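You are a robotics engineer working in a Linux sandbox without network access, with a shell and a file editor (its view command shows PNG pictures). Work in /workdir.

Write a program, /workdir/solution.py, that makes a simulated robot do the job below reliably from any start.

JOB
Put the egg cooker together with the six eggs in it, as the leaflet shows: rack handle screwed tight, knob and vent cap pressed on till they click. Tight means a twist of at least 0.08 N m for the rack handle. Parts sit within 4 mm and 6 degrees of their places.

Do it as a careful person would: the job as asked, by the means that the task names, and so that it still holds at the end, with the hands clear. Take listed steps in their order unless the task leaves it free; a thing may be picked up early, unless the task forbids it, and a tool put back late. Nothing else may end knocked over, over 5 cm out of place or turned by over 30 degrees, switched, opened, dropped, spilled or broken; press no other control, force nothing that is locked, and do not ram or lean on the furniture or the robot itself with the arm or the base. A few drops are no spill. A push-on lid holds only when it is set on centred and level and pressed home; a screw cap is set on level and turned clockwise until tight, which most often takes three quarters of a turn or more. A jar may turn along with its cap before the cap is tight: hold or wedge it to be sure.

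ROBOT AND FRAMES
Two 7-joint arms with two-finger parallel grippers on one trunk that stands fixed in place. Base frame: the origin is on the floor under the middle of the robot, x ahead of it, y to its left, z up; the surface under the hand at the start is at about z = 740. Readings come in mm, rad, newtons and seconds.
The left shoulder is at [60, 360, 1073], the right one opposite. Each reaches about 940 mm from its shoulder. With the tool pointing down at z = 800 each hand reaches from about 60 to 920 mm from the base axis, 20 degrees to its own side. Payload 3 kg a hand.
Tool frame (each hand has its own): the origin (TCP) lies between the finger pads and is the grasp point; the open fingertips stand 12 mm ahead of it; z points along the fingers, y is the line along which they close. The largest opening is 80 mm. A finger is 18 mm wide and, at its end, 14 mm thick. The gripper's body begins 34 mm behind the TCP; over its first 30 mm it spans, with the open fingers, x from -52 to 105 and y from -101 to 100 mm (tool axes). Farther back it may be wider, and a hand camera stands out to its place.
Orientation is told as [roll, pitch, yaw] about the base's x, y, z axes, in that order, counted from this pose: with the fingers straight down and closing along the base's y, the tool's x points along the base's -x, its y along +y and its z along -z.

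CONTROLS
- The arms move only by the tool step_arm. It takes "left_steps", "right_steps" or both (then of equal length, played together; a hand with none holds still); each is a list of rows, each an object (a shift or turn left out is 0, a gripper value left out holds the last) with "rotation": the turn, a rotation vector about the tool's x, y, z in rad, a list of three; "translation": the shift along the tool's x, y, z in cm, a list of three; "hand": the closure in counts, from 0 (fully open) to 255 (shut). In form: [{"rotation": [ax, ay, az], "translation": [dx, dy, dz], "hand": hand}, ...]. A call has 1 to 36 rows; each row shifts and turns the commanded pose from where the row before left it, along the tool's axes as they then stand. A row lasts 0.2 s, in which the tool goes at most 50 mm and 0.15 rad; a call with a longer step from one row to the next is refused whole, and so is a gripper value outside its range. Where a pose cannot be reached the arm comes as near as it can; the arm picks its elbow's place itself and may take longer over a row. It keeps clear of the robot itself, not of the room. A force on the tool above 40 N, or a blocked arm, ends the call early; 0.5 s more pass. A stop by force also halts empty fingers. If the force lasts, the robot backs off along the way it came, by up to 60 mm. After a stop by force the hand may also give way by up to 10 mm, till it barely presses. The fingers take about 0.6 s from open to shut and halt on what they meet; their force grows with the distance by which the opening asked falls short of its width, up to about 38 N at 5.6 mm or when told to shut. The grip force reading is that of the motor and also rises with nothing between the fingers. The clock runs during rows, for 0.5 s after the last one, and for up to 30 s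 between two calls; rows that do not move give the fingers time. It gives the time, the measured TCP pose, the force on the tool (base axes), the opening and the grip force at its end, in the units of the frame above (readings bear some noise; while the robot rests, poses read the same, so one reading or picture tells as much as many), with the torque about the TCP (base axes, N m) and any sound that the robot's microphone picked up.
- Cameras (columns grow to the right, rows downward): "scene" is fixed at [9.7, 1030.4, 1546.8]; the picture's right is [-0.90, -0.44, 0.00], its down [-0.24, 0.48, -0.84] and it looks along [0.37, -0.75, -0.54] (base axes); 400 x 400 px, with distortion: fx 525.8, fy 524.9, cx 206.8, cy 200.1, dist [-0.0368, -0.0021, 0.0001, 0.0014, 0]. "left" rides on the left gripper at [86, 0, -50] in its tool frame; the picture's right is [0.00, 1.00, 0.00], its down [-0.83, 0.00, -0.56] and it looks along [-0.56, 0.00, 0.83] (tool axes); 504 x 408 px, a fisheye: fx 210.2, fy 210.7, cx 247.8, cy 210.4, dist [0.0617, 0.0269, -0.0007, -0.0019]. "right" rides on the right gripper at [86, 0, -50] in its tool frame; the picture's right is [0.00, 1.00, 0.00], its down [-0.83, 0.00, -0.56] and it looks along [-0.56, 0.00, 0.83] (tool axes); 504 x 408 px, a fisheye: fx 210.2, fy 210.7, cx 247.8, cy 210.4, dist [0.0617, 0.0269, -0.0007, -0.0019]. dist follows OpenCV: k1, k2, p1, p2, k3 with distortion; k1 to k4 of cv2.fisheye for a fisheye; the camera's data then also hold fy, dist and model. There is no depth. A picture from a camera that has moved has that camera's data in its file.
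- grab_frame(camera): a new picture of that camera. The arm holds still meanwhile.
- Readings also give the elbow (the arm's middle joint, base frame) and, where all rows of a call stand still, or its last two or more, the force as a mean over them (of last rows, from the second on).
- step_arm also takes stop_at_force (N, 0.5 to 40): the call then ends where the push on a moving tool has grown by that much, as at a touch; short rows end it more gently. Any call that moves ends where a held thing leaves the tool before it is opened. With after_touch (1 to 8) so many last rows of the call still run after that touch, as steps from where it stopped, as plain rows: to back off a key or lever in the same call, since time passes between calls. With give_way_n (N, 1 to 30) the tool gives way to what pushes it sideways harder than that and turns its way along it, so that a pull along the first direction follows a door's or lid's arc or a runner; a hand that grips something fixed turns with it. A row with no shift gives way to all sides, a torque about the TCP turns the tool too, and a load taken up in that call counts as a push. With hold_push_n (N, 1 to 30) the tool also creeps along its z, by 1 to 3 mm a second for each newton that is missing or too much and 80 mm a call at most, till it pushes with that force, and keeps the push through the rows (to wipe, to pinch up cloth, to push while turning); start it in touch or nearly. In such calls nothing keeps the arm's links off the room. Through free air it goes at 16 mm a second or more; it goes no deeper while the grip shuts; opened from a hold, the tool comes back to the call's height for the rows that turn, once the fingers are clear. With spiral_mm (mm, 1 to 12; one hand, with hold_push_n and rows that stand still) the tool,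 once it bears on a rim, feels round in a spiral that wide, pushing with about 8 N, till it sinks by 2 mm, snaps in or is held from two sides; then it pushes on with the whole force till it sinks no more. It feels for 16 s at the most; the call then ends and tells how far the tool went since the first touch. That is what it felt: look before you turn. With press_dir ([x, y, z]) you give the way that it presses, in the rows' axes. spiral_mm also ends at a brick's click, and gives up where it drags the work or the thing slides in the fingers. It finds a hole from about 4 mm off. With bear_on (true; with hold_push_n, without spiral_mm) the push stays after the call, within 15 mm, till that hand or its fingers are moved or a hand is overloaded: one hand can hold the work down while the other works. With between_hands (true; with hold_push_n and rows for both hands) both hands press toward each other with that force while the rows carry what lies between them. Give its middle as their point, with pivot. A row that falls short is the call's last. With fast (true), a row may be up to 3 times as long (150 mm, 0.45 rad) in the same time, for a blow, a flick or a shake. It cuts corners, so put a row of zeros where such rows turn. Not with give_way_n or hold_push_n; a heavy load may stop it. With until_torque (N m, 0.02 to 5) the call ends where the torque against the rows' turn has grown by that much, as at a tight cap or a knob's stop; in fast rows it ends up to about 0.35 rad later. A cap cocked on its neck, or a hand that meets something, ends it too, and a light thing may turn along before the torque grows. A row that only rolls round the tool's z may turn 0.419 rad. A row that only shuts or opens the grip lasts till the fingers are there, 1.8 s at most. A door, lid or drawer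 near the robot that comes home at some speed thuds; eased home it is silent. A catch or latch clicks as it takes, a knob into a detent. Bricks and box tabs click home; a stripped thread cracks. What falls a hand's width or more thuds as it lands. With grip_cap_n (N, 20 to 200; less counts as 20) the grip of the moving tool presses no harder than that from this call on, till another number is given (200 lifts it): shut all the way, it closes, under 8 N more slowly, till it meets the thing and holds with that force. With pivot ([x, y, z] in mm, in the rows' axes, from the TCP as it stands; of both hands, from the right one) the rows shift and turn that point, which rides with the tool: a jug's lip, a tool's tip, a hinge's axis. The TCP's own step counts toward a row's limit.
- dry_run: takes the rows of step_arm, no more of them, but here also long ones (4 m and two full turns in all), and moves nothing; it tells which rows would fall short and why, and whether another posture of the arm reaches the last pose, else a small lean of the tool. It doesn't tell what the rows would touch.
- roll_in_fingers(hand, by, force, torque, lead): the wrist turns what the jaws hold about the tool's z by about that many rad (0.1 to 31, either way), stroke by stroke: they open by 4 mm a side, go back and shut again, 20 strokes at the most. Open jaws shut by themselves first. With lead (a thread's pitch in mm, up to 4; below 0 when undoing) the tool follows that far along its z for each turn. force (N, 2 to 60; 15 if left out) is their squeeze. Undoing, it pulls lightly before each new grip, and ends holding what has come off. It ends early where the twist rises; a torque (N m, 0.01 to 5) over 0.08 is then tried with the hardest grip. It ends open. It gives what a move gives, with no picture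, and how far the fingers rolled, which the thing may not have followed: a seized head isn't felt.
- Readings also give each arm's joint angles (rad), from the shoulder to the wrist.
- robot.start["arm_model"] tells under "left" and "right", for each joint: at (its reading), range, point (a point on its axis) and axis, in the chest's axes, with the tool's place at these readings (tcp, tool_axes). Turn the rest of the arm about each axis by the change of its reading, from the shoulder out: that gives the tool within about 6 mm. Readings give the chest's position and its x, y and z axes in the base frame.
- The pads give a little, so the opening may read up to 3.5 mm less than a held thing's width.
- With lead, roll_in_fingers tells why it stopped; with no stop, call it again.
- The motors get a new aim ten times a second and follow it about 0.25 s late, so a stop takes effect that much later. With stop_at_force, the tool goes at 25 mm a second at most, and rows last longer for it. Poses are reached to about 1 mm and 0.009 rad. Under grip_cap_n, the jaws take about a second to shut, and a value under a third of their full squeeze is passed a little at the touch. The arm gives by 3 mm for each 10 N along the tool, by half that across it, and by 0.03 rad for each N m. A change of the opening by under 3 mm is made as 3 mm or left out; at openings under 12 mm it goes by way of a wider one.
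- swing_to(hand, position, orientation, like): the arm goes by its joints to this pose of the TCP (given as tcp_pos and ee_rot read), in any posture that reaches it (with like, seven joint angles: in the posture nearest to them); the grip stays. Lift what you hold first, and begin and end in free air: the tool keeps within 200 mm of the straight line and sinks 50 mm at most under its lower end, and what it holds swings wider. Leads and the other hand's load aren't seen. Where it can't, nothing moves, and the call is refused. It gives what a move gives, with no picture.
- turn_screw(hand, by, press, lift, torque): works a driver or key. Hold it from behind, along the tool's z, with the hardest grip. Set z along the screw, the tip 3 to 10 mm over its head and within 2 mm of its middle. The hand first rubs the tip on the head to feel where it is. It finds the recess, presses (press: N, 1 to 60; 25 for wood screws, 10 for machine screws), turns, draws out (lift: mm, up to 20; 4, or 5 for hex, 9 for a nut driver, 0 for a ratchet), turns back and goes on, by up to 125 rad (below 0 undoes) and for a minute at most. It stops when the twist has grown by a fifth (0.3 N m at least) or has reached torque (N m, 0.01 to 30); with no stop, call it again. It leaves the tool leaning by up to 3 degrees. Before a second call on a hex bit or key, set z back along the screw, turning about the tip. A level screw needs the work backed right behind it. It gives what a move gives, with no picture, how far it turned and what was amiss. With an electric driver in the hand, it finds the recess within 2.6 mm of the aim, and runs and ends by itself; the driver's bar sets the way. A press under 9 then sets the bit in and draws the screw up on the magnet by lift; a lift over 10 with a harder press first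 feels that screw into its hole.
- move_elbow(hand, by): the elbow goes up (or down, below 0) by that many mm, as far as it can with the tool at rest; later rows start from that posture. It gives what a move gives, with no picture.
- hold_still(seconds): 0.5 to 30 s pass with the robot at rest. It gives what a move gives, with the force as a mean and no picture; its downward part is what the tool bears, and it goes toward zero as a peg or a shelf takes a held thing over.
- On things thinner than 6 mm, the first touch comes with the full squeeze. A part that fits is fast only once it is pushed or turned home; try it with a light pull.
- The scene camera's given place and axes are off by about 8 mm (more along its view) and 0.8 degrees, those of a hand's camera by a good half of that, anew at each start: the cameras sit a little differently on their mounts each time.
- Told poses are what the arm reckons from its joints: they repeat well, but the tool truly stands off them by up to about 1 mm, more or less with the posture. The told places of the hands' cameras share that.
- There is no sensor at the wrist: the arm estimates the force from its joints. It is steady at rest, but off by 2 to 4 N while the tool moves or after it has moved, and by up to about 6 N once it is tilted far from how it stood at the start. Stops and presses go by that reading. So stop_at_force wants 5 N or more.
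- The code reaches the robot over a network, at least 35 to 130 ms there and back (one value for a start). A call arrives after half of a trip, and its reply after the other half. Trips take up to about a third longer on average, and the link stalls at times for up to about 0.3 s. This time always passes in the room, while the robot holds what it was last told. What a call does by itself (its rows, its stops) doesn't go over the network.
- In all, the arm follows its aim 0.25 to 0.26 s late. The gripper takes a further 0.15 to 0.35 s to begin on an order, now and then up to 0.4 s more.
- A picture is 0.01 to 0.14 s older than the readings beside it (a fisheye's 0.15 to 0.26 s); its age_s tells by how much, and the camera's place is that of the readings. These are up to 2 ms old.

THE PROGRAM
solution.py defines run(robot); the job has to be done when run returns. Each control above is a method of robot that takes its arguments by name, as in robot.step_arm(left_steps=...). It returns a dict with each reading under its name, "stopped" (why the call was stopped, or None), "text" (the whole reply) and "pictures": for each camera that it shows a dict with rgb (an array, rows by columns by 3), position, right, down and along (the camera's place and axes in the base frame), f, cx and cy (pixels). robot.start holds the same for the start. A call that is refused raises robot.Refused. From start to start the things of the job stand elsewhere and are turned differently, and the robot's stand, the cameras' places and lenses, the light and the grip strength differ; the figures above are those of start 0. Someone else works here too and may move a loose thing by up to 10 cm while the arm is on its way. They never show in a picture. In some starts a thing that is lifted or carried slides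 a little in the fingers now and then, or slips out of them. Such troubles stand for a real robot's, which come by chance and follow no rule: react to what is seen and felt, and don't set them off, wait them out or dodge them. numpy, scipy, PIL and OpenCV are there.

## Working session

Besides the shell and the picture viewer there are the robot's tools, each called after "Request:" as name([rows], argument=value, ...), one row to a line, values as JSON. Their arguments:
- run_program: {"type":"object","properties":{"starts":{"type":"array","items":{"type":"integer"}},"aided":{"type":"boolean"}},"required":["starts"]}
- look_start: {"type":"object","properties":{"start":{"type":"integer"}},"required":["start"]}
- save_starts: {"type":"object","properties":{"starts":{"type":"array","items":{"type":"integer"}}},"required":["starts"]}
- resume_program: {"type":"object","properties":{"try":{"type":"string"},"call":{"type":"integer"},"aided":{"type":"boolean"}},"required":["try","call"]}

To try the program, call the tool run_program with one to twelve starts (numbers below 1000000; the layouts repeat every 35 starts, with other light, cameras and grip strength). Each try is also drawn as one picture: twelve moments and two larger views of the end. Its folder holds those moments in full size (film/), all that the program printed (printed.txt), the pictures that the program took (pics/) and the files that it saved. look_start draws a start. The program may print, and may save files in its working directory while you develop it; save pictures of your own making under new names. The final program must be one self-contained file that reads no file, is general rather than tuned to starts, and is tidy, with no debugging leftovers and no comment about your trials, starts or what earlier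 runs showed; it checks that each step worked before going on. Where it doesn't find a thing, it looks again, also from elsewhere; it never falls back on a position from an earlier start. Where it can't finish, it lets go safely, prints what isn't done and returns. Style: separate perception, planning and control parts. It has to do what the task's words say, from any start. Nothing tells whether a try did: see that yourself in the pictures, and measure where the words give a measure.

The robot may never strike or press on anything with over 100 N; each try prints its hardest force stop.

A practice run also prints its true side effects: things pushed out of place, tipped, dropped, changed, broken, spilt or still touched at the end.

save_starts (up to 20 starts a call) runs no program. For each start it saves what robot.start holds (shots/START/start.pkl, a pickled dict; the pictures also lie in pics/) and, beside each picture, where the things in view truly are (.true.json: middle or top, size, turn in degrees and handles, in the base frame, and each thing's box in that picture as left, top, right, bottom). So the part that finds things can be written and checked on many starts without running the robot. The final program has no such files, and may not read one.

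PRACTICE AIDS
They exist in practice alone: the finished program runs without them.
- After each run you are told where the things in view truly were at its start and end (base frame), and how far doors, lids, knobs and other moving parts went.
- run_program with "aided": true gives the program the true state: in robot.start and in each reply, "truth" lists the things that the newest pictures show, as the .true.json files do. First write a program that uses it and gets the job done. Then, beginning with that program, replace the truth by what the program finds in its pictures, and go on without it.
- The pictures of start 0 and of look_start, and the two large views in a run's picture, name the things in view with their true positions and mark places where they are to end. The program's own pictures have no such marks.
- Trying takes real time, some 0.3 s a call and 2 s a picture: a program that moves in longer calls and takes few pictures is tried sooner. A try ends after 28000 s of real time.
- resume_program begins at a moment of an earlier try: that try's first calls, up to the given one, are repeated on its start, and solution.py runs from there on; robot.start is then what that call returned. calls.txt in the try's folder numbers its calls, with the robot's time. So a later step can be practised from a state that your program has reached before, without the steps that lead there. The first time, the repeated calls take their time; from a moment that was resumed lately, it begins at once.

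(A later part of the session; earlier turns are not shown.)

```bash
cd /workdir && sed -n 440,860p /tmp/clean.py
```

```text
    def __init__(self):
        self.error = np.zeros(6)
        self.table_tint = np.zeros(3, np.float32)  # the table top's colour, as this camera renders it


class View:
    """One picture of a hand's fisheye camera, with the hand's pose and opening."""

    def __init__(self, picture, hand, opening, mount):
        self.hand, self.opening, self.mount = hand, opening, mount
        self.image = cv2.GaussianBlur(picture["rgb"].astype(np.float32), (0, 0), 0.7)
        u, _, vt = np.linalg.svd(np.array([picture["right"], picture["down"], picture["along"]], float).T)
        self.told = Pose(picture["position"], u @ vt)
        self.focal = np.array([picture["f"], picture.get("fy", picture["f"])])
        self.centre = np.array([picture["cx"], picture["cy"]])
        self.lens = np.array(picture["dist"], float)
        self.error = np.zeros(6)  # what this posture adds to the mount's error
        self.doubt = doubt(0.7, 0.0015)  # and how much that may be
        self.clear = self._clear_pixels()

    def of_hand(self):
        """The same picture in the tool's axes, for looking at the hand itself."""
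        view = copy.copy(self)
        view.hand, view.told = Pose(), self.hand.inverse() @ self.told
        view.error, view.doubt, view.clear = np.zeros(6), doubt(0, 0), np.ones_like(self.clear)
        return view

    @property
    def camera(self):
        shift, tilt = self.mount.error.reshape(2, 3) @ self.hand.R.T + self.error.reshape(2, 3)
        return Pose(self.told.p + shift, turn(tilt) @ self.told.R)

    def faces(self, part):
        """Whether some of the part may be in the field of view, and near enough to be measured."""
        offset = self.told.to_local(part.middle)
        return np.linalg.norm(offset) < 480 + part.shape.reach and offset[2] > -0.3 * part.shape.reach

    def project(self, points):
        q = self.camera.to_local(points)
        r = np.hypot(q[..., 0], q[..., 1]) + 1e-9
        angle = np.minimum(np.arctan2(r, q[..., 2]), 1.5)
        a2, k = angle * angle, self.lens
        bent = angle * (1 + a2 * (k[0] + a2 * (k[1] + a2 * (k[2] + a2 * k[3]))))
        return q[..., :2] * (bent / r)[..., None] * self.focal + self.centre

    def _clear_pixels(self):
        """Pixels inside the lens's circle that the hand itself doesn't cover."""
        rows, columns = np.indices(self.image.shape[:2])
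        clear = (np.hypot(columns - self.centre[0], rows - self.centre[1]) < 1.18 * self.focal[0]).astype(np.uint8)
        for solid in finger_solids(self.opening):
            pixels = self.project(self.hand.to_world(solid.surface(8.0)))
            cv2.fillConvexPoly(clear, cv2.convexHull(np.round(pixels).astype(np.int32)), 0)
        palm = self.project(self.hand.to_world([(PALM.half[0], y, PALM.z1) for y in range(-100, 101, 10)]))
        clear[rows > np.interp(columns, *palm.T) - 8] = 0
        return cv2.erode(clear, np.ones((7, 7), np.uint8), borderValue=0).astype(np.float32)

    def sample(self, pixels, image=None):
        image = self.image if image is None else image
        flat = np.asarray(pixels, np.float32).reshape(-1, 2)
        padded = np.zeros((-(-max(len(flat), 1) // 1024) * 1024, 2), np.float32)
        padded[:len(flat)] = flat
        values = cv2.remap(image, padded.reshape(-1, 1024, 2), None, cv2.INTER_LINEAR)
        return values.reshape(len(padded), -1)[:len(flat)].reshape(np.shape(pixels)[:-1] + image.shape[2:])

    def tints(self, points):
        """Logarithms of red over green, blue over green and brightness, against the table top's."""
        logs = np.log(self.sample(self.project(points)) + 12)
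        return logs @ np.array([[1, 0, 1 / 3], [-1, -1, 1 / 3], [0, 1, 1 / 3]], np.float32) - self.mount.table_tint

    def sees(self, points, parts=()):
        """Which points are in the picture and hidden neither by the hand nor by the parts."""
        seen = self.sample(self.project(points), self.clear) > 0.99
        eye = self.camera.p
        for part in parts:
            rays = unit(eye - points)
            along = np.einsum("ij,ij->i", part.middle - points, rays)
            miss = np.linalg.norm(points + np.maximum(along, 0)[:, None] * rays - part.middle, axis=1)
            index = np.flatnonzero(seen & (miss < part.shape.reach))
            gone = np.maximum(2.0, along[index] - part.shape.reach)
            end = np.minimum(along[index] + part.shape.reach, np.linalg.norm(eye - points[index], axis=1))
            while len(index):
                gap = part.shape.distance(part.pose.to_local(points[index] + gone[:, None] * rays[index]))
                seen[index[gap < -0.6]] = False
                gone = gone + np.maximum(gap, 2.0)
                going = (gap >= -0.6) & (gone < end)
                index, gone, end = index[going], gone[going], end[going]
        return seen


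class EdgeMatch:
    """A part's edges in one view, each paired with the picture's nearest fitting edge."""

    def __init__(self, view, part, others, span):
        self.view, self.part = view, part
        pose = part.pose
        local, tangents, normals, cues = part.shape.edges(pose.to_local(view.camera.p))
        seen = np.flatnonzero(view.sees(pose.to_world(local), [part, *others])) if len(local) else []
        self.local, self.count = local[seen], len(seen)
        if not self.count:
            return
        points = pose.to_world(self.local)
        pixels = view.project(points)
        slopes = np.stack([view.project(points + 0.1 * e) - pixels for e in np.eye(3)], -1) / 0.1
        along = np.einsum("nij,nj->ni", slopes, tangents[seen] @ pose.R.T)
        outward = np.einsum("nij,nj->ni", slopes, normals[seen] @ pose.R.T)
        self.across = unit(along)[:, ::-1] * (1, -1)
        self.across *= np.where(np.sum(self.across * outward, 1) < 0, -1, 1)[:, None]
        self.slope = np.einsum("ni,nij->nj", self.across, slopes)
        self.pixels, self.slopes, self.cues = pixels, slopes, cues[seen]
        offset, self.strength = self._search(pixels, unit(along), self.cues, span)
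        self.found = pixels + offset[:, None] * self.across
        # Points closer together than the picture can resolve count for less.
        self.share = np.clip(np.linalg.norm(along, axis=1) * 3.5 / 4, 0.15, 1)

    def _search(self, pixels, along, cues, span):
        offsets = np.arange(-math.ceil(2 * span) - 3, math.ceil(2 * span) + 4) / 2
        line = pixels[:, None] + offsets[:, None] * self.across[:, None]
        colours = sum(self.view.sample(line + k * along[:, None]) for k in (-1.0, 0.0, 1.0)) / 3
        inner, outer = colours[:, :-4], colours[:, 4:]
        step = np.linalg.norm(inner - outer, axis=2)
        ratio = np.log((inner + 12) / (outer + 12))
        cued = np.where(cues.any(1)[:, None], np.einsum("nsc,nc->ns", ratio, cues), np.linalg.norm(ratio, axis=2))
        peak = (step[:, 1:-1] >= step[:, :-2]) & (step[:, 1:-1] >= step[:, 2:])
        strength = np.where(peak, np.clip(cued[:, 1:-1], 0, None), 0)
        best = np.argmax(np.sqrt(strength) * np.exp(-0.5 * (offsets[3:-3] / span) ** 2), axis=1)
        rows = np.arange(len(best))
        before, at, after = (step[rows, best + k] for k in range(3))
        fine = np.clip(0.25 * (before - after) / np.minimum(before - 2 * at + after, -1e-6), -0.25, 0.25)
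        strength = strength[rows, best]
        strength[self.view.sample(line[rows, best + 3], self.view.clear) < 0.99] = 0
        return offsets[3:-3][best] + fine, strength

    def votes(self, shifts, width=1):
        """How much edge the picture shows within width pixels of the part's edges, for each of several shifts."""
        pixels = self.pixels + np.einsum("nij,sj->sni", self.slopes, shifts)
        inner, outer = (self.view.sample(pixels + k * self.across) for k in (-width, width))
        ratio = np.log((inner + 12) / (outer + 12))
        cued = np.where(self.cues.any(1), np.sum(ratio * self.cues, 2), np.linalg.norm(ratio, axis=2)).clip(0)
        return cued / (cued + 0.1) * (self.view.sample(pixels, self.view.clear) > 0.99) @ self.share

    def misses(self):
        """How far each found edge lies from the part's edge, in pixels."""
        return np.sum((self.found - self.view.project(self.part.pose.to_world(self.local))) * self.across, 1)

    def weights(self, tolerance):
        trust = np.clip((self.strength - 0.03) / 0.12, 0, 1)
        return self.share * trust / (1 + (self.misses() / tolerance) ** 2) ** 2

    def motion_slopes(self, pivot):
        """Change of the edges' pixel places with a shift of the part and a turn about pivot."""
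        return np.hstack([self.slope, np.cross(self.part.pose.to_world(self.local) - pivot, self.slope)])


MOUNT_DOUBT = 5.0, 0.007  # how far a camera's told place and axes may be off


def fit(views, parts, doubts, others=(), spans=(5, 3, 2), calibrate=False):
    """Shifts and turns the parts till their edges lie on the pictures' edges.

    A doubt is a 6 x 6 matrix whose columns are the shifts and turns that a part may plausibly be off by.
    With calibrate, the cameras' mounts are corrected as well.
    """
    mounts = list({id(view.mount): view.mount for view in views}.values()) if calibrate else []
    size = 6 * (len(parts) + len(mounts) + calibrate * len(views))
    taken = np.zeros(size)
    for span in spans:
        matches = [(i, j, EdgeMatch(view, part, [o for o in (*parts, *others) if o is not part], span))
                   for i, view in enumerate(views) for j, part in enumerate(parts) if view.faces(part)]
        for tolerance in (span, span / 2):
            normal, pull = np.eye(size), -taken
            for i, j, match in matches:
                if match.count < 4:
                    continue
                blocks, slopes = [j], [match.motion_slopes(parts[j].middle) @ doubts[j]]
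                if calibrate:
                    view = views[i]
                    moved = -match.motion_slopes(view.camera.p)
                    blocks += [len(parts) + mounts.index(view.mount), len(parts) + len(mounts) + i]
                    slopes += [moved @ doubt(*MOUNT_DOUBT, axes=view.hand.R), moved @ view.doubt]
                index = (6 * np.array(blocks)[:, None] + np.arange(6)).ravel()
                slopes, weights = np.hstack(slopes), match.weights(tolerance) / 0.7 ** 2
                normal[np.ix_(index, index)] += slopes.T @ (slopes * weights[:, None])
                pull[index] += slopes.T @ (weights * match.misses())
            step = np.linalg.solve(normal, pull)
            taken += step
            steps = iter(step.reshape(-1, 6))
            for part, matrix in zip(parts, doubts):
                change = matrix @ next(steps)
                part.pose = part.pose.turned(turn(change[3:]), part.middle).shifted(change[:3])
            for mount in mounts:
                mount.error += doubt(*MOUNT_DOUBT) @ next(steps)
            for view, change in zip(views, steps):
                view.error += view.doubt @ change


def doubt(shift, angle, axes=np.eye(3)):
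    """How far a pose may be off along and about the given axes."""
    matrix = np.zeros((6, 6))
    matrix[:3, :3], matrix[3:, 3:] = axes * shift, axes * angle
    return matrix


def learn_table_tint(views):
    """Takes the commonest yellowish colour of the work area as the table top's."""
    grid = np.mgrid[400:800:8, -450:350:8, TABLE:TABLE + 1].reshape(3, -1).T
    tints = np.concatenate([view.tints(grid[view.sees(grid)]) for view in views])
    mode = np.median(tints[tints[:, 1] < np.median(tints[:, 1])], axis=0)
    for _ in range(10):
        mode = np.average(tints, 0, np.exp(-0.5 * np.sum(((tints - mode) / (0.04, 0.07, 0.3)) ** 2, 1)))
    views[0].mount.table_tint += mode


def likeness(tints, shape, shaded=False):
    """How well colours suit a shape, from 0 to 1; in the hand's shade they are darker and duller."""
    offset = (tints - shape.tint) / (np.array([0.08, 0.1, 0.35]) + 0.3 * np.abs(shape.tint))
    if shaded:
        offset = offset / (1.5, 2.5, 4 if offset[2] < 0 else 1.2)
    return np.exp(-0.5 * np.sum(offset ** 2, -1))


def colour_of(views, part, others):
    """The part's usual tint in the pictures, taken well inside its outline."""
    skin = part.pose.to_world(part.shape.skin[::1 + len(part.shape.skin) // 300])
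    inside = skin + 3 * unit(part.middle - skin)
    tints = np.concatenate([view.tints(inside[view.sees(skin, [part, *others])]) for view in views])
    return np.median(tints, axis=0) if len(tints) else part.shape.tint


def edge_support(views, part, others):
    """How much of the part's edges the pictures show, all round it, from 0 to 1; None if it is hidden."""
    matched, expected = np.zeros(6), np.zeros(6)
    for match in (EdgeMatch(view, part, others, 2.5) for view in views if view.faces(part)):
        if match.count:
            sector = (np.arctan2(match.slope[:, 1], match.slope[:, 0]) * 3 / math.pi % 6).astype(int) % 6
            tolerance = np.maximum(1.5, 1.2 * np.linalg.norm(match.slope, axis=1))
            matched += np.bincount(sector, match.weights(tolerance), 6)
            expected += np.bincount(sector, match.share, 6)
    if expected.sum() < 4:
        return None
    return np.average(np.sqrt(matched / (expected + 1e-6)), weights=np.minimum(expected, 2)) ** 2


def exposure(views, part, others):
    """The largest share of the part's edges that one of the pictures can show."""
    edges = [part.pose.to_world(part.shape.edges(part.pose.to_local(view.camera.p))[0]) for view in views]
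    return max((view.sees(points, [part, *others]).mean() for view, points in zip(views, edges) if len(points)),
               default=0)


def support(views, part, others, shaded=False):
    """How well edges and colours bear out that the part is at its pose, from 0 to 1; None if it is hidden."""
    edges = edge_support(views, part, others)
    if edges is None:
        return None
    colour = likeness(colour_of(views, part, others), part.shape, shaded) ** 0.5
    return edges * colour * (roundness(views, part, others) if part.shape is EGG and not shaded else 1)


def novelty(views, part, others):
    """From 1 where the part's edges in the pictures are its own, to 0 where they are mostly those of the others."""
    own, total = 0, 1e-6
    for view in views:
        match = EdgeMatch(view, part, others, 2.5)
        if match.count:
            weights = match.weights(1.5)
            total += weights.sum()
            for other in others:
                if other.distance(part.middle[None])[0] < part.shape.reach + 60:
                    known = EdgeMatch(view, other, [o for o in others if o is not other], 2.5)
                    if known.count:
                        gaps = match.found[:, None] - known.found
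                        same = ((np.linalg.norm(gaps, axis=2) < 5) & (np.abs(np.sum(gaps * known.across, 2)) < 1.5)
                                & (np.abs(match.across @ known.across.T) > 0.85) & (known.strength > 0.05))
                        weights = weights * ~same.any(1)
            own += weights.sum()
    return np.clip((own / total - 0.2) / 0.4, 0, 1)


def roundness(views, egg, others):
    """Whether the egg's place is shaded like a ball lit from above, from 0 to 1."""
    points = egg.pose.to_world(EGG.skin)
    normals = unit((EGG.skin - EGG.middle) * (1, 1, 0.57)) @ egg.pose.R.T
    scores = []
    for view in views:
        seen = view.sees(points, others) & (np.sum(normals * unit(view.camera.p - points), 1) > 0.35)
        if seen.sum() > 30:
            terms = np.column_stack([normals[seen], np.ones(seen.sum())])
            brightness = view.tints(points[seen])[:, 2]
            light = np.linalg.lstsq(terms, brightness, rcond=None)[0]
            scores.append(np.clip(light[2] / (0.15 + 3 * np.std(brightness - terms @ light)), 0, 1))
    return np.median(scores) if scores else 0.5


def pointedness(views, egg, others):
    """How clearly the outline of a lying egg tapers the way that its axis points; below 0 for the other way."""
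    total = 0
    for match in (EdgeMatch(view, egg, others, 2.5) for view in views):
        if match.count > 20:
            outward = np.sum(match.slope * ((match.local * (1, 1, 0)) @ egg.pose.R.T), 1)
            upending = 2 * EGG_TAPER * outward * (match.local[:, 2] / EGG.middle[2] - 1)
            slopes = np.column_stack([upending, match.motion_slopes(egg.middle) @ doubt(2, 0.1),
                                      np.full(match.count, 0.5)])
            misses, change = match.misses(), np.zeros(8)
            for tolerance in (2, 1, 0.6, 0.6):
                weights = match.weights(math.inf) / (0.4 * (1 + ((misses - slopes @ change) / tolerance) ** 2)) ** 2
                normal = slopes.T @ (slopes * weights[:, None]) + np.diag([0.01] + [1] * 7)
                change = np.linalg.solve(normal, slopes.T @ (weights * misses))
            total += np.clip(1 - 2 * change[0], -2, 2) / np.linalg.inv(normal)[0, 0] ** 2
    return total


def snap(views, part, others, reach, axes=np.eye(3)[:2], fineness=12, width=1):
    """Shifts the part, by up to reach along the axes, to where its edges fit best; tells how well they do."""
    steps = np.indices((2 * fineness + 1,) * len(axes)).reshape(len(axes), -1).T / fineness - 1
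    steps = steps[np.linalg.norm(steps, axis=1) <= 1]
    matches = [match for match in (EdgeMatch(view, part, others, 1) for view in views if view.faces(part))
               if match.count]
    votes = sum(match.votes(reach * steps @ axes, width) for match in matches)
    votes = votes * (1 - 0.1 * np.sum(steps ** 2, 1)) - 1e-6 * np.sum(steps ** 2, 1)
    part.pose = part.pose.shifted(reach * steps[np.argmax(votes)] @ axes)
    return votes.max() / (sum(match.share.sum() for match in matches) + 10)


class TopView:
    """Pictures laid over each other as if seen from straight above, for finding parts on the table."""

    def __init__(self, views, low, high, cell, blur=1.0):
        self.views, self.cell, self.blur = views, cell, blur
        self.xy = np.dstack(np.mgrid[low[0]:high[0]:cell, low[1]:high[1]:cell])
        self._levels, self._edge_maps = {}, {}

    def level(self, z):
        """Each view's weight and tints for the cells of a level plane."""
        if z not in self._levels:
            points = np.dstack([self.xy, np.full(self.xy.shape[:2], TABLE + z)])
            weights, tints = [], []
            for view in self.views:
                clear = cv2.erode(view.sample(view.project(points), view.clear), np.ones((5, 5)))
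                weights.append((clear > 0.99) * unit(view.camera.p - points)[..., 2].astype(np.float32) ** 8)
                tints.append(view.tints(points))
            self._levels[z] = np.array(weights) / (np.sum(weights, 0) + 0.01), np.array(tints)
        return self._levels[z]

    def edge_maps(self, z, cue):
        """Two maps of the edges at a height: their direction, or its double if the cue has no sign."""
        if (z, *cue) not in self._edge_maps:
            total = 0
            to_logs = np.array([[2, -1, -1], [-1, -1, 2], [3, 3, 3]], np.float32) / 3
            for weight, tints in zip(*self.level(z)):
                logs = cv2.GaussianBlur(tints @ to_logs, (0, 0), self.blur)
                dx, dy = np.gradient(logs @ cue.astype(np.float32) if cue.any() else logs, axis=(0, 1))
                if cue.any():
                    maps = -np.array([dx, dy]) / (np.hypot(dx, dy) + 0.04 / self.blur)
                else:
                    xx, xy, yy = (np.sum(a * b, -1) for a, b in ((dx, dx), (dx, dy), (dy, dy)))
                    maps = np.array([xx - yy, 2 * xy]) / (xx + yy + (0.04 / self.blur) ** 2)
                total = total + weight * maps
            self._edge_maps[(z, *cue)] = total
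        return self._edge_maps[(z, *cue)]

    def _gather(self, image, offsets, factors):
        """For each cell, the sum of the image's values at the offsets from it, times the factors."""
        cells = np.round(offsets[:, :2] / self.cell).astype(int)
        size = np.abs(cells).max()
        kernel = np.zeros((2 * size + 1,) * 2, np.float32)
        np.add.at(kernel, tuple((cells + size).T), factors)
        return cv2.filter2D(image, -1, kernel, borderType=cv2.BORDER_CONSTANT)

    def places(self, shape, tilt, count, others=(), floor=0):
        """The likeliest poses for a shape that rests at that tilt and height, clear of the others."""
        rest = shape.resting(tilt).raised(floor)
        points, _, normals, cues = shape.edges(rest.to_local(UP * 3000))
        points, normals = rest.to_world(points), normals @ rest.R.T
        skin = rest.to_world(shape.skin)

        def in_sight(places):
            above = places[:, None] + UP * np.arange(3.0, 2 * shape.reach, 3)[:, None]
            return shape.distance(rest.to_local(above)).min(1) > -0.6

        kept = in_sight(points)
        points, normals, cues = points[kept], unit(normals[kept] * (1, 1, 0)), cues[kept]
        if shape is EGG:  # its top is brighter than its flank, which shows even where its outline doesn't
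            points = np.concatenate([points, points * (0.7, 0.7, 1) + 17 * UP])
            normals, cues = np.tile(normals, (2, 1)), np.concatenate([cues, cues + BRIGHT])
        skin = skin[skin[:, 2] < points[:, 2].max() + 20]
        skin = skin[::1 + len(skin) // 400]
        skin = skin[in_sight(skin)]
        step = 10
        groups = np.column_stack([np.round(points[:, 2] / step) * step, cues])
        weights, tints = self.level(round(np.median(skin[:, 2]) / step) * step)
        colour = np.sum(weights * likeness(tints, shape), 0).astype(np.float32)
        sweep = shape.symmetry or (2 * math.pi if math.sin(tilt) > 0.1 else 0)
        yaws = np.linspace(0, sweep, 1 + round(sweep * shape.reach / (2.5 * self.cell * self.blur)), endpoint=False)
        scores = []
        for yaw in yaws:
            R = about_z(yaw)
            angles = np.arctan2(normals[:, 1], normals[:, 0]) + yaw
            edges = 0
            for group in np.unique(groups, axis=0):
                mine = (groups == group).all(1)
                angle = angles[mine] * (1 if group[1:].any() else 2)
                for image, factors in zip(self.edge_maps(group[0], group[1:]), (np.cos(angle), np.sin(angle))):
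                    edges = edges + self._gather(image, points[mine] @ R.T, factors / len(points))
            scores.append(np.maximum(edges, 0) * self._gather(colour, skin @ R.T, 1 / len(skin)))
        score, yaw = np.max(scores, 0), yaws[np.argmax(scores, 0)]
        middles = np.dstack([self.xy, np.full(score.shape, TABLE + rest.to_world(shape.middle)[2])])
        peaks = (score == ndimage.maximum_filter(score, round(24 / self.cell))) & (score > 0.01)
        for other in shape.barred_by(others):
            peaks[peaks] = other.distance(middles[peaks]) > 1
        order = np.argsort(-score[peaks])[:count]
        return [Pose.flat(*xy, TABLE, angle) @ rest for xy, angle in zip(self.xy[peaks][order], yaw[peaks][order])]


def sliding(shape, slack, rise=0):
    """The doubt of a part that may be shifted and turned on what it rests on."""
    return doubt([slack, slack, rise], [0, 0, slack / shape.reach])


def on_table(shape, slack):
    """The doubt of a part on the table; an egg may stand a little higher, in its tray."""
    return sliding(shape, slack, 2.5 if shape is EGG else 0)
```

```bash
cd /workdir && sed -n 860,1290p /tmp/clean.py
```

```text
    return sliding(shape, slack, 2.5 if shape is EGG else 0)


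def tumbled(shape):
    """The doubt of a part that may lean on something."""
    return doubt(4, 8 / shape.reach)


def rocking(lever, angle, slack):
    """The doubt of a round part that may lean in its seat, about a point that is lever mm under its middle."""
    matrix = doubt(slack, (angle, angle, 0))
    matrix[1, 3], matrix[0, 4] = -lever * angle, lever * angle
    return matrix


def search(top, shape, others, count=1, floor=0, fallen=False):
    """Finds of a shape at a height over the table, clear of the others, as (support, part)."""
    finds = []
    leaning = () if shape.symmetry or shape is EGG else (0.7, 2.3)
    for tilt in (*shape.all_tilts, *leaning) if fallen else shape.tilts:
        for pose in top.places(shape, tilt, count + 3, others, floor):
            part = Part(shape, pose)
            views = sorted((view for view in top.views if view.sees(part.middle[None])[0]),
                           key=lambda view: -unit(view.camera.p - part.middle)[2])[:5]
            if fallen:
                part.pose = pose.raised(6)
                snap(views, part, others, 14, np.eye(3), 6)
                fit(views, [part], [tumbled(shape)], others, (4, 3, 2))
            else:
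                snap(views, part, others, 4 * top.cell)
                fit(views, [part], [on_table(shape, 2 * top.cell)], others, (3, 2, 2))
            score = support(views, part, others) or 0
            finds.append((score * novelty(views, part, others) if fallen and score > 0.1 else score, part))
    return finds


def best_finds(finds, others):
    """The best supported of the finds that overlap neither each other nor the other parts, the best first."""
    best = []
    for score, part in sorted(finds, key=lambda find: -find[0]):
        if not part.overlaps([*others, *(other for _, other in best)]):
            best.append((score, part))
    return best


def attitudes(part):
    """The part, turned about its middle in all the ways in which it may have come to lie."""
    tilts = np.radians((0, 12, 26) if part.shape.symmetry else np.arange(0, 91 if part.shape is EGG else 181, 22.5))
    level = part.pose.turned(swing_between(part.pose.axis, UP), part.middle)
    return [Part(part.shape, level.turned(turn(tilt * about_z(yaw)[:, 0]), part.middle)) for tilt in tilts
            for yaw in np.linspace(0, 2 * math.pi, 1 + round(15 * math.sin(tilt) ** 0.7), endpoint=False)]


def rests(part):
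    """A round part, in all the ways in which it may rest on the table where it is."""
    shape = part.shape
    return [Part(shape, Pose.flat(*part.middle[:2], TABLE, yaw) @ shape.resting(tilt)) for tilt in shape.all_tilts
            for yaw in np.radians(range(0, 360, 15 if math.sin(tilt) > 0.1 else 360)) if not shape.symmetry]


def identify(views, guess, others):
    """The best supported way in which a part may lie near a guess, as (support, part)."""
    def fitted(part, doubts, spans):
        fit(views, [part], [doubts], others, spans)
        score = 0 if part.overlaps(others) else support(views, part, others, shaded=True) or 0
        return score and score * novelty(views, part, others), part

    def best(starts):
        return max((fitted(part, tumbled(shape), (7, 5, 3, 2)) for part in starts), key=lambda find: find[0])

    shape = guess.shape
    leaning = sorted(attitudes(guess), key=lambda part: -snap(views, part, others, 18, np.eye(3), 6, 2.5))
    lying = sorted(rests(guess), key=lambda part: -snap(views, part, others, 20))
    score, part = best([Part(shape, guess.pose), *leaning[:10], *lying[:3]])
    if shape is RACK:  # its rows of holes look alike
        score, part = best(Part(shape, part.pose @ Pose([0, y, 0])) for _, y in EGG_HOLES[::2])
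    resting = fitted(Part(shape, shape.settled(part.pose)), sliding(shape, 2, 0.5), (3, 2))
    if resting[0] > score - 0.03 and resting[1].pose.angle_to(part.pose) < 0.12:
        score, part = resting
    if part.shape is EGG and 0.6 < part.pose.tilt:
        ends = [part, part.upended()]
        for egg in ends:
            fit(views, [egg], [doubt(2, 0.05)], others, (3, 2))
        part = max(ends, key=lambda egg: pointedness(views, egg, others))
    return score, part


def map_table(views, parts, cells):
    """Which cells of the table's plane belong to the table, and which of them hold some other, low thing."""
    points = np.column_stack([cells.reshape(-1, 2), np.full(cells.size // 2, TABLE + 8)])
    bare, cluttered = np.zeros(len(points)), np.zeros(len(points))
    for view in views:
        weight = unit(view.camera.p - points)[:, 2] ** 8
        near = np.flatnonzero(weight > 0.02)
        near = near[view.sees(points[near], parts)]
        tints = view.tints(points[near])
        wooden = np.sum((tints[:, :2] / (0.11, 0.17)) ** 2, 1) < 1
        lit = tints[:, 2] > -1.1
        bare[near] += weight[near] * (wooden & lit)
        cluttered[near] += weight[near] * (~wooden & lit)
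    bare, cluttered = (a.reshape(cells.shape[:2]) for a in (bare > cluttered, cluttered > 2 * bare))
    for egg in (part for part in parts if part.shape is EGG):
        around = np.linalg.norm(cells - egg.middle[:2], axis=2) < 34
        if cluttered[around].sum() > bare[around].sum():
            cluttered |= around  # the tray goes on where an egg hides it
    labels, _ = ndimage.label(ndimage.binary_opening(bare, np.ones((3, 3))))
    largest = np.argwhere(labels == 1 + np.argmax(np.bincount(labels.ravel())[1:]))
    table = cv2.fillConvexPoly(np.zeros(bare.shape, np.uint8), cv2.convexHull(largest[:, ::-1].astype(np.int32)), 1) > 0
    cluttered = ndimage.binary_opening(cluttered & ndimage.binary_erosion(table, iterations=5), np.ones((4, 4)))
    return table, ndimage.binary_closing(cluttered, cv2.getStructuringElement(cv2.MORPH_ELLIPSE, (19, 19)))


COUNTS = {RACK: 1, BASE: 1, TIER: 1, LID: 1, CUP: 4, BEAKER: 1, HANDLE: 1, KNOB: 1, CAP: 1, EGG: 6}
WORK_AREA = (180, -600), (1000, 560)
SURE, LIKELY = 0.42, 0.25  # support from which a find is believed: at once, and after a closer look


class Scene:
    """What is known to be on the table."""

    def __init__(self):
        self.parts = []
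        self.table = self.clutter = None  # maps of the table top and of the low things on it
        self.felt = None  # those of the low things that the fingers have met

    def of(self, shape):
        return [part for part in self.parts if part.shape is shape]

    def loose(self):
        """The parts that still lie about."""
        return [part for part in self.parts if part.shape in COUNTS and part.shape is not BASE and not part.on]

    def others(self, *parts):
        return [other for other in self.parts if other not in parts]

    def lacks(self, shape):
        return COUNTS[shape] - len(self.of(shape))

    def missing(self):
        return [shape for shape in COUNTS if self.lacks(shape) > 0]

    def move(self, part, pose):
        """Notes a part's new pose; what it carries goes along."""
        for rider in self.parts:
            if rider.on is part:
                self.move(rider, pose @ part.pose.inverse() @ rider.pose)
        part.pose = pose

    def calibrate(self, views):
        """Learns the cameras' colours and mounts from the large parts, wherever they stand."""
        for mount in {id(view.mount): view.mount for view in views}.values():
            learn_table_tint([view for view in views if view.mount is mount])
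        top, parts = TopView(views, *WORK_AREA, 5), []
        for shape in (RACK, BASE, TIER, LID, CUP):
            parts += [Part(shape, pose) for pose in top.places(shape, 0, COUNTS[shape], parts)]
        fit(views, parts, [on_table(part.shape, 8) for part in parts], spans=(10, 8, 6, 4, 3, 2), calibrate=True)
        self.parts = [part for part in parts if (support(views, part, parts) or 0) > 0.3]

    def refine(self, views):
        """Fits all parts and the cameras' mounts together; the pads tie each camera to its fingers."""
        fit(views + [view.of_hand() for view in views], self.parts + [Part(PADS, Pose())],
            [on_table(part.shape, 2) for part in self.parts] + [doubt(0, 0)], spans=(4, 3, 2, 2), calibrate=True)
        for egg in self.of(EGG):
            egg.pose = egg.pose.raised(max(0, TABLE - egg.floor))

    def add_leaflet(self, views):
        """The leaflet stands behind the parts, and is in the way of the hands there."""
        nearest = np.median([part.middle[0] for part in self.parts]) + 50
        top = TopView(views, (nearest, WORK_AREA[0][1]), (1250, WORK_AREA[1][1]), 5)
        finds = best_finds(search(top, LEAFLET, self.parts), self.parts)
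        self.parts += [part for _, part in finds[:1]]

    def complete(self, views, needed):
        """Adds missing parts that rest on the table with the needed support; returns places for a closer look."""
        top, hints = TopView(views, *WORK_AREA, 2.5), []
        for shape in self.missing():
            wanted = self.lacks(shape)
            for score, part in best_finds(search(top, shape, self.parts, wanted), self.parts)[:wanted]:
                if score > needed:
                    self.parts.append(part)
                elif score > 0.1:
                    hints.append(part.middle)
        return hints

    def guesses(self, views, shape, place):
        """Where a shape that was lost near a place may lie, on the table or on a large part; the likeliest first."""
        finds = search(TopView(views, *WORK_AREA, 2.5), shape, self.parts, self.lacks(shape), fallen=True)
        for carrier in self.parts:
            if carrier.shape.decks and any(unit(view.camera.p - carrier.middle)[2] > 0.65 for view in views):
                top = TopView(views, carrier.pose.p[:2] - 170, carrier.pose.p[:2] + 170, 2.5)
                for deck in carrier.shape.decks:
                    floor = carrier.pose.p[2] + deck - TABLE
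                    finds += [(score, part) for score, part in search(top, shape, self.parts, -1, floor, fallen=True)
                              if carrier.distance(np.array([[*part.middle[:2], carrier.pose.p[2] + 8]]))[0] < 0]
        finds = [(score * (1 + math.exp(-np.linalg.norm((part.middle - place)[:2]) / 100)), part)
                 for score, part in finds if score > 0.08]
        return [part for _, part in best_finds(finds, self.parts)]

    def _match(self, views, part, guess, doubts, reach, axes=np.eye(3)[:2]):
        """The support for the part's best pose near a guess in close pictures, and that pose."""
        found, others = Part(part.shape, guess), self.others(part)
        if reach:
            snap(views, found, others, reach, axes)
        fit(views, [found], [doubts], others, (4, 3, 2))
        return support(views, found, others, shaded=True) or 0, found.pose

    def locate(self, views, part, doubts, reach=10):
        """Corrects a part's pose from close pictures; tells whether they show it there, or None if it is hidden."""
        score, pose = self._match(views, part, part.pose, doubts, reach)
        if score < (0.28 if part.shape.reach > 35 else 0.42):
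            return False if exposure(views, part, self.others(part)) > 0.3 else None
        self.move(part, pose)
        return True

    def lies_otherwise(self, views, part):
        """Whether pictures that leave a doubt about the part's pose show it plainly at a different tilt."""
        score = support(views, part, self.others(part), shaded=True) or 0
        if score > part.shape.plain:
            return False
        better, found = identify(views, part, self.others(part))
        return better > max(part.shape.plain, score + 0.1) and abs(found.pose.tilt - part.pose.tilt) > 0.2

    def locate_held(self, view, part):
        """Corrects the pose of a part in the fingers.

        The more it would have slid, the clearer that has to show; most of all along the line of sight.
        """
        axes, sight, finds = view.hand.R, unit(part.middle - view.camera.p), [(0.3, part.pose)]
        slides = [(0, 1.3, 0.012, 0, 0), (8, 3, 0.012, 0, 0.1), (12, 4, (0.05, 0.2, 0.05), 0, 0.16)]
        slides += [(14, 4, 0.15, roll, 0.16) for roll in (-0.3, 0.3) if part.shape is EGG]
        for reach, shift, angle, roll, handicap in slides:
            start = part.pose.turned(turn(roll * axes[:, 0]), part.middle)
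            score, pose = self._match([view], part, start, doubt((shift, 1, shift), angle, axes), reach, axes.T[::2])
            depth = abs((pose.to_world(part.shape.middle) - part.middle) @ sight)
            finds.append((score - handicap - 0.025 * max(0, depth - 2), pose))
        part.pose = max(finds, key=lambda find: find[0])[1]

    def lean_across(self, view, egg, goal):
        """What a picture can tell of an egg's lean in its hole: its turn about the level line of sight."""
        toward = unit((view.camera.p - egg.middle) * (1, 1, 0))
        pivot = goal.to_world(EGG.middle - UP * EGG_ROCKS)
        starts = (goal.turned(turn(toward * lean), pivot) for lean in (0, -0.17, 0.17))
        finds = (self._match([view], egg, start, rocking(EGG_ROCKS, 0.15, 0.5), 0) for start in starts)
        score, pose = max(finds, key=lambda find: find[0])
        return (score > SURE) * turn_vector(swing_between(UP, pose.axis)) @ toward * toward

    def review(self, views):
        """Forgets loose parts that new pictures no longer show at their places."""
        self.follow_cooker(views)
        for part in self.loose():
            above = [view for view in views
                     if unit(view.camera.p - part.middle)[2] > 0.8 and view.sees(part.middle[None])[0]]
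            if above and self.locate(above, part, sliding(part.shape, 2), 6) is False:
                self.parts.remove(part)

    def stack(self):
        """The cooker's large parts as far as it is built, from the base up."""
        return sorted((part for part in self.parts if part.shape.decks and (part.on or part.shape is BASE)),
                      key=lambda part: part.pose.p[2])

    def follow_cooker(self, views):
        """Measures the cooker anew, and searches for it by its uppermost large part if it has been shifted."""
        base, top = self.stack()[0], self.stack()[-1]
        if self.locate(views, top, sliding(top.shape, 3)) is False:
            area = TopView(views, top.pose.p[:2] - 260, top.pose.p[:2] + 260, 5)
            finds = search(area, top.shape, self.loose(), floor=top.pose.p[2] - TABLE)
            for score, find in best_finds(finds, self.loose())[:1]:
                if score > SURE:
                    self.move(base, top.shape.alike_near(find.pose, top.pose) @ top.pose.inverse() @ base.pose)
        if top.shape is RACK:
            self.locate(views, base, sliding(BASE, 3), 6)
            self.locate(views, top, sliding(RACK, 3), 6)

# =============================================================================
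# Planning
# =============================================================================

FINGERS_DOWN = np.diag([-1.0, 1.0, -1.0])
WRIST = 207.0  # how far the wrist's middle lies behind the tool's centre


def hand_turn(yaw, pitch=0.0):
    """Tool axes for fingers that point down, lean by pitch about their closing line, and are turned by yaw."""
    return about_z(yaw) @ turn([0, pitch, 0]) @ FINGERS_DOWN


class Kinematics:
    """One arm's joints, from the model that the robot tells."""

    def __init__(self, side, start):
        model = start["arm_model"][side]
        chest = Pose(start["chest position"], np.array(start["chest axes"]).T)
        self.sign = 1 if side == "left" else -1
        self.zero = np.array(model["at"])
        self.low, self.high = np.array(model["range"]).T
        self.points = chest.to_world(model["point"])
        self.axes = unit(np.array(model["axis"]) @ chest.R.T)
        self.tool = chest @ Pose(model["tcp"], np.array(model["tool_axes"]).T)
        self.shoulder = self.points[0]
        self.barred = []  # poses of the tool at which the arm has met something

    def forward(self, joints):
        """The tool's pose and each joint's point and axis."""
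        chain, points, axes = Pose(), [], []
        for point, axis, angle in zip(self.points, self.axes, joints - self.zero):
            points.append(chain.to_world(point))
            axes.append(chain.R @ axis)
            rotation = turn(axis * angle)
            chain = chain @ Pose(point - rotation @ point, rotation)
        return chain @ self.tool, np.array(points), np.array(axes)

    def bearing(self, point):
        return math.atan2(point[1] - self.shoulder[1], point[0] - self.shoulder[0])

    def middle_yaw(self, point):
        """The tool's yaw at the point with the wrist in the middle of its range."""
        return self.bearing(point) - self.sign * math.pi / 4

    def split(self, pose):
        """The tool's lean as a rotation vector, and its yaw as the wrist has to count it."""
        lean, middle = swing_between(-UP, pose.axis), self.middle_yaw(pose.p)
        return turn_vector(lean), middle + wrap(Pose(R=lean.T @ pose.R @ FINGERS_DOWN).yaw - middle)

    def _change(self, start, end):
        """Lean and yaw at the start and their changes up to the end; a small turn is made the short way round."""
        (lean0, yaw0), (lean1, yaw1) = self.split(start), self.split(end)
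        small = start.angle_to(end) < 0.5 and np.linalg.norm(end.p - start.p) < 80
        return lean0, yaw0, lean1 - lean0, wrap(yaw1 - yaw0) if small else yaw1 - yaw0

    def between(self, start, end, shares, arc=False):
        """Poses on the way from start to end, straight or in an arc round the shoulder, as the wrist can turn."""
        lean, yaw, leaning, turning = self._change(start, end)
        places = [start.p + s * (end.p - start.p) for s in shares]
        if arc:
            sweep = self.bearing(end.p) - self.bearing(start.p)
            first, last = start.p - self.shoulder, about_z(-sweep) @ (end.p - self.shoulder)
            places = [self.shoulder + about_z(s * sweep) @ (first + s * (last - first)) for s in shares]
        return [Pose(p, turn(lean + s * leaning) @ hand_turn(yaw + s * turning)) for p, s in zip(places, shares)]

    def steps_between(self, start, end, stride, arc=False):
        """How many steps the way takes, each at most stride mm long and turning the tool by at most 0.135 rad."""
        _, _, leaning, turning = self._change(start, end)
        way = [pose.p for pose in self.between(start, end, np.linspace(0, 1, 9), arc)]
        length = 8 * np.linalg.norm(np.diff(way, axis=0), axis=1).max()
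        return math.ceil(max(length / stride, math.hypot(np.linalg.norm(leaning), turning) / 0.135, 1))

    def is_barred(self, pose):
        return any(np.linalg.norm((pose.p - other.p)[:2]) < 40 and pose.p[2] < other.p[2] + 10
                   and np.linalg.norm(pose.axis - other.axis) < 0.25 for other in self.barred)

    def reach(self, pose):
        """Joint angles for a pose that the arm can come to from fingers down by leaning the hand, or None."""
        lean, yaw = self.split(pose)
        if abs(yaw - self.middle_yaw(pose.p)) > 2.75 or self.is_barred(pose):
            return None
        count = 1 + int(np.linalg.norm(lean) / 0.45) if np.linalg.norm(lean) > 0.9 else 1
        joints = None
        for step in self.between(Pose(pose.p, hand_turn(yaw)), pose, np.arange(1, count + 1) / count):
            before, joints = joints, self.solve(step, joints)
            if joints is None or before is not None and np.abs(joints - before).max() > 0.8:
                return None
        return joints

    def solve(self, pose, seed=None):
        """Joint angles with the elbow up that reach the pose well inside their ranges, or None."""
        wrist = pose.p - WRIST * pose.axis
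        own, other = wrist - self.shoulder, wrist - self.shoulder * (1, -1, 1)
        if np.linalg.norm(own) > 810 or np.linalg.norm(own[:2]) < 290 or np.linalg.norm(other) < 300:
            return None
        if seed is None:
            bearing = self.bearing(wrist)
            seed = [-self.sign * bearing, 0.3, 0, 2.0, 0, 0.85, self.sign * (self.split(pose)[1] - bearing)]
        joints = np.array(seed, float)
        for _ in range(30):
            tool, points, axes = self.forward(joints)
            error = np.concatenate([(pose.p - tool.p) / 300, cv2.Rodrigues(pose.R @ tool.R.T)[0].ravel(),
                                    [-0.3 * joints[2]]])
            if np.linalg.norm(error[:6]) < 2e-3 and abs(joints[2]) < 0.05:
                inside = np.minimum(joints - self.low, self.high - joints)
                return joints if inside.min() > 0.1 and inside[6] > 0.25 and joints[3] > 0.56 else None
            slopes = np.vstack([np.cross(axes, tool.p - points).T / 300, axes.T, 0.3 * np.eye(7)[2]])
            step = np.linalg.solve(slopes.T @ slopes + 1e-3 * np.eye(7), slopes.T @ error)
            joints += step * min(1, 0.5 / np.abs(step).max())
        return None

    def balls(self, joints, swing):
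        """Centres and radii of balls round the wrist and the forearm, with these swung about the tool's axis."""
        tool, points, axes = self.forward(joints)
        R = turn(swing * tool.axis)
        elbow, wrist, across = points[3], tool.p + R @ (points[4] - tool.p), R @ axes[5]
        centres = [tool.p - back * tool.axis for back in (150, WRIST, 250)]
        centres += [wrist + aside * across for aside in (-75, 0, 75)]
        centres += [wrist + 0.15 * (elbow - wrist) + aside * across for aside in (-70, 70)]
        centres += [wrist + share * (elbow - wrist) for share in (0.2, 0.4, 0.6, 0.8, 1.0)]
        return np.array(centres), np.array([58, 58, 55, 62, 68, 62, 58, 58, 85, 80, 80, 80, 85])


class Terrain:
    """A map of how high things stand on the table: what is over the map can be reached from above."""

    CELL, CORNER, SIZE = 1.5, np.array([60.0, -750.0]), (800, 1000)
    MARGINS = (0, 1.5, 3, 4.5, 6, 9, 12, 18)
    CLUTTER_HEIGHT = 20.0

    def __init__(self, parts, clutter=None, widest=18):
        heights = np.full(self.SIZE, -1e3, np.float32)
        if clutter is not None:
            heights[clutter] = TABLE + self.CLUTTER_HEIGHT
        for part in parts:
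            skin = part.pose.to_world(part.shape.fine_skin)
            np.maximum.at(heights.ravel(), self.cell_of(skin), skin[:, 2].astype(np.float32))
        self.heights, self.grown = heights, {}
        for margin in (m for m in self.MARGINS if m <= widest):
            disc = cv2.getStructuringElement(cv2.MORPH_ELLIPSE, (2 * round(margin / self.CELL) + 1,) * 2)
            self.grown[margin] = np.maximum(cv2.dilate(heights, disc) + margin / 2, TABLE + 2).ravel()

    @classmethod
    def cell_of(cls, points):
        rows, columns = (np.clip(((points[..., k] - cls.CORNER[k]) / cls.CELL + 0.5).astype(int), 0, cls.SIZE[k] - 1)
                         for k in (0, 1))
        return rows * cls.SIZE[1] + columns

    @classmethod
    def distances(cls, free):
        """For each cell, how far it is to the nearest cell that isn't free."""
        return cv2.distanceTransform(free.astype(np.uint8), cv2.DIST_L2, 5).ravel() * cls.CELL

    @classmethod
    def low_cells(cls, points):
        """A map of the cells round those of the points that are low enough to meet clutter."""
        cells = np.zeros(cls.SIZE, bool)
```

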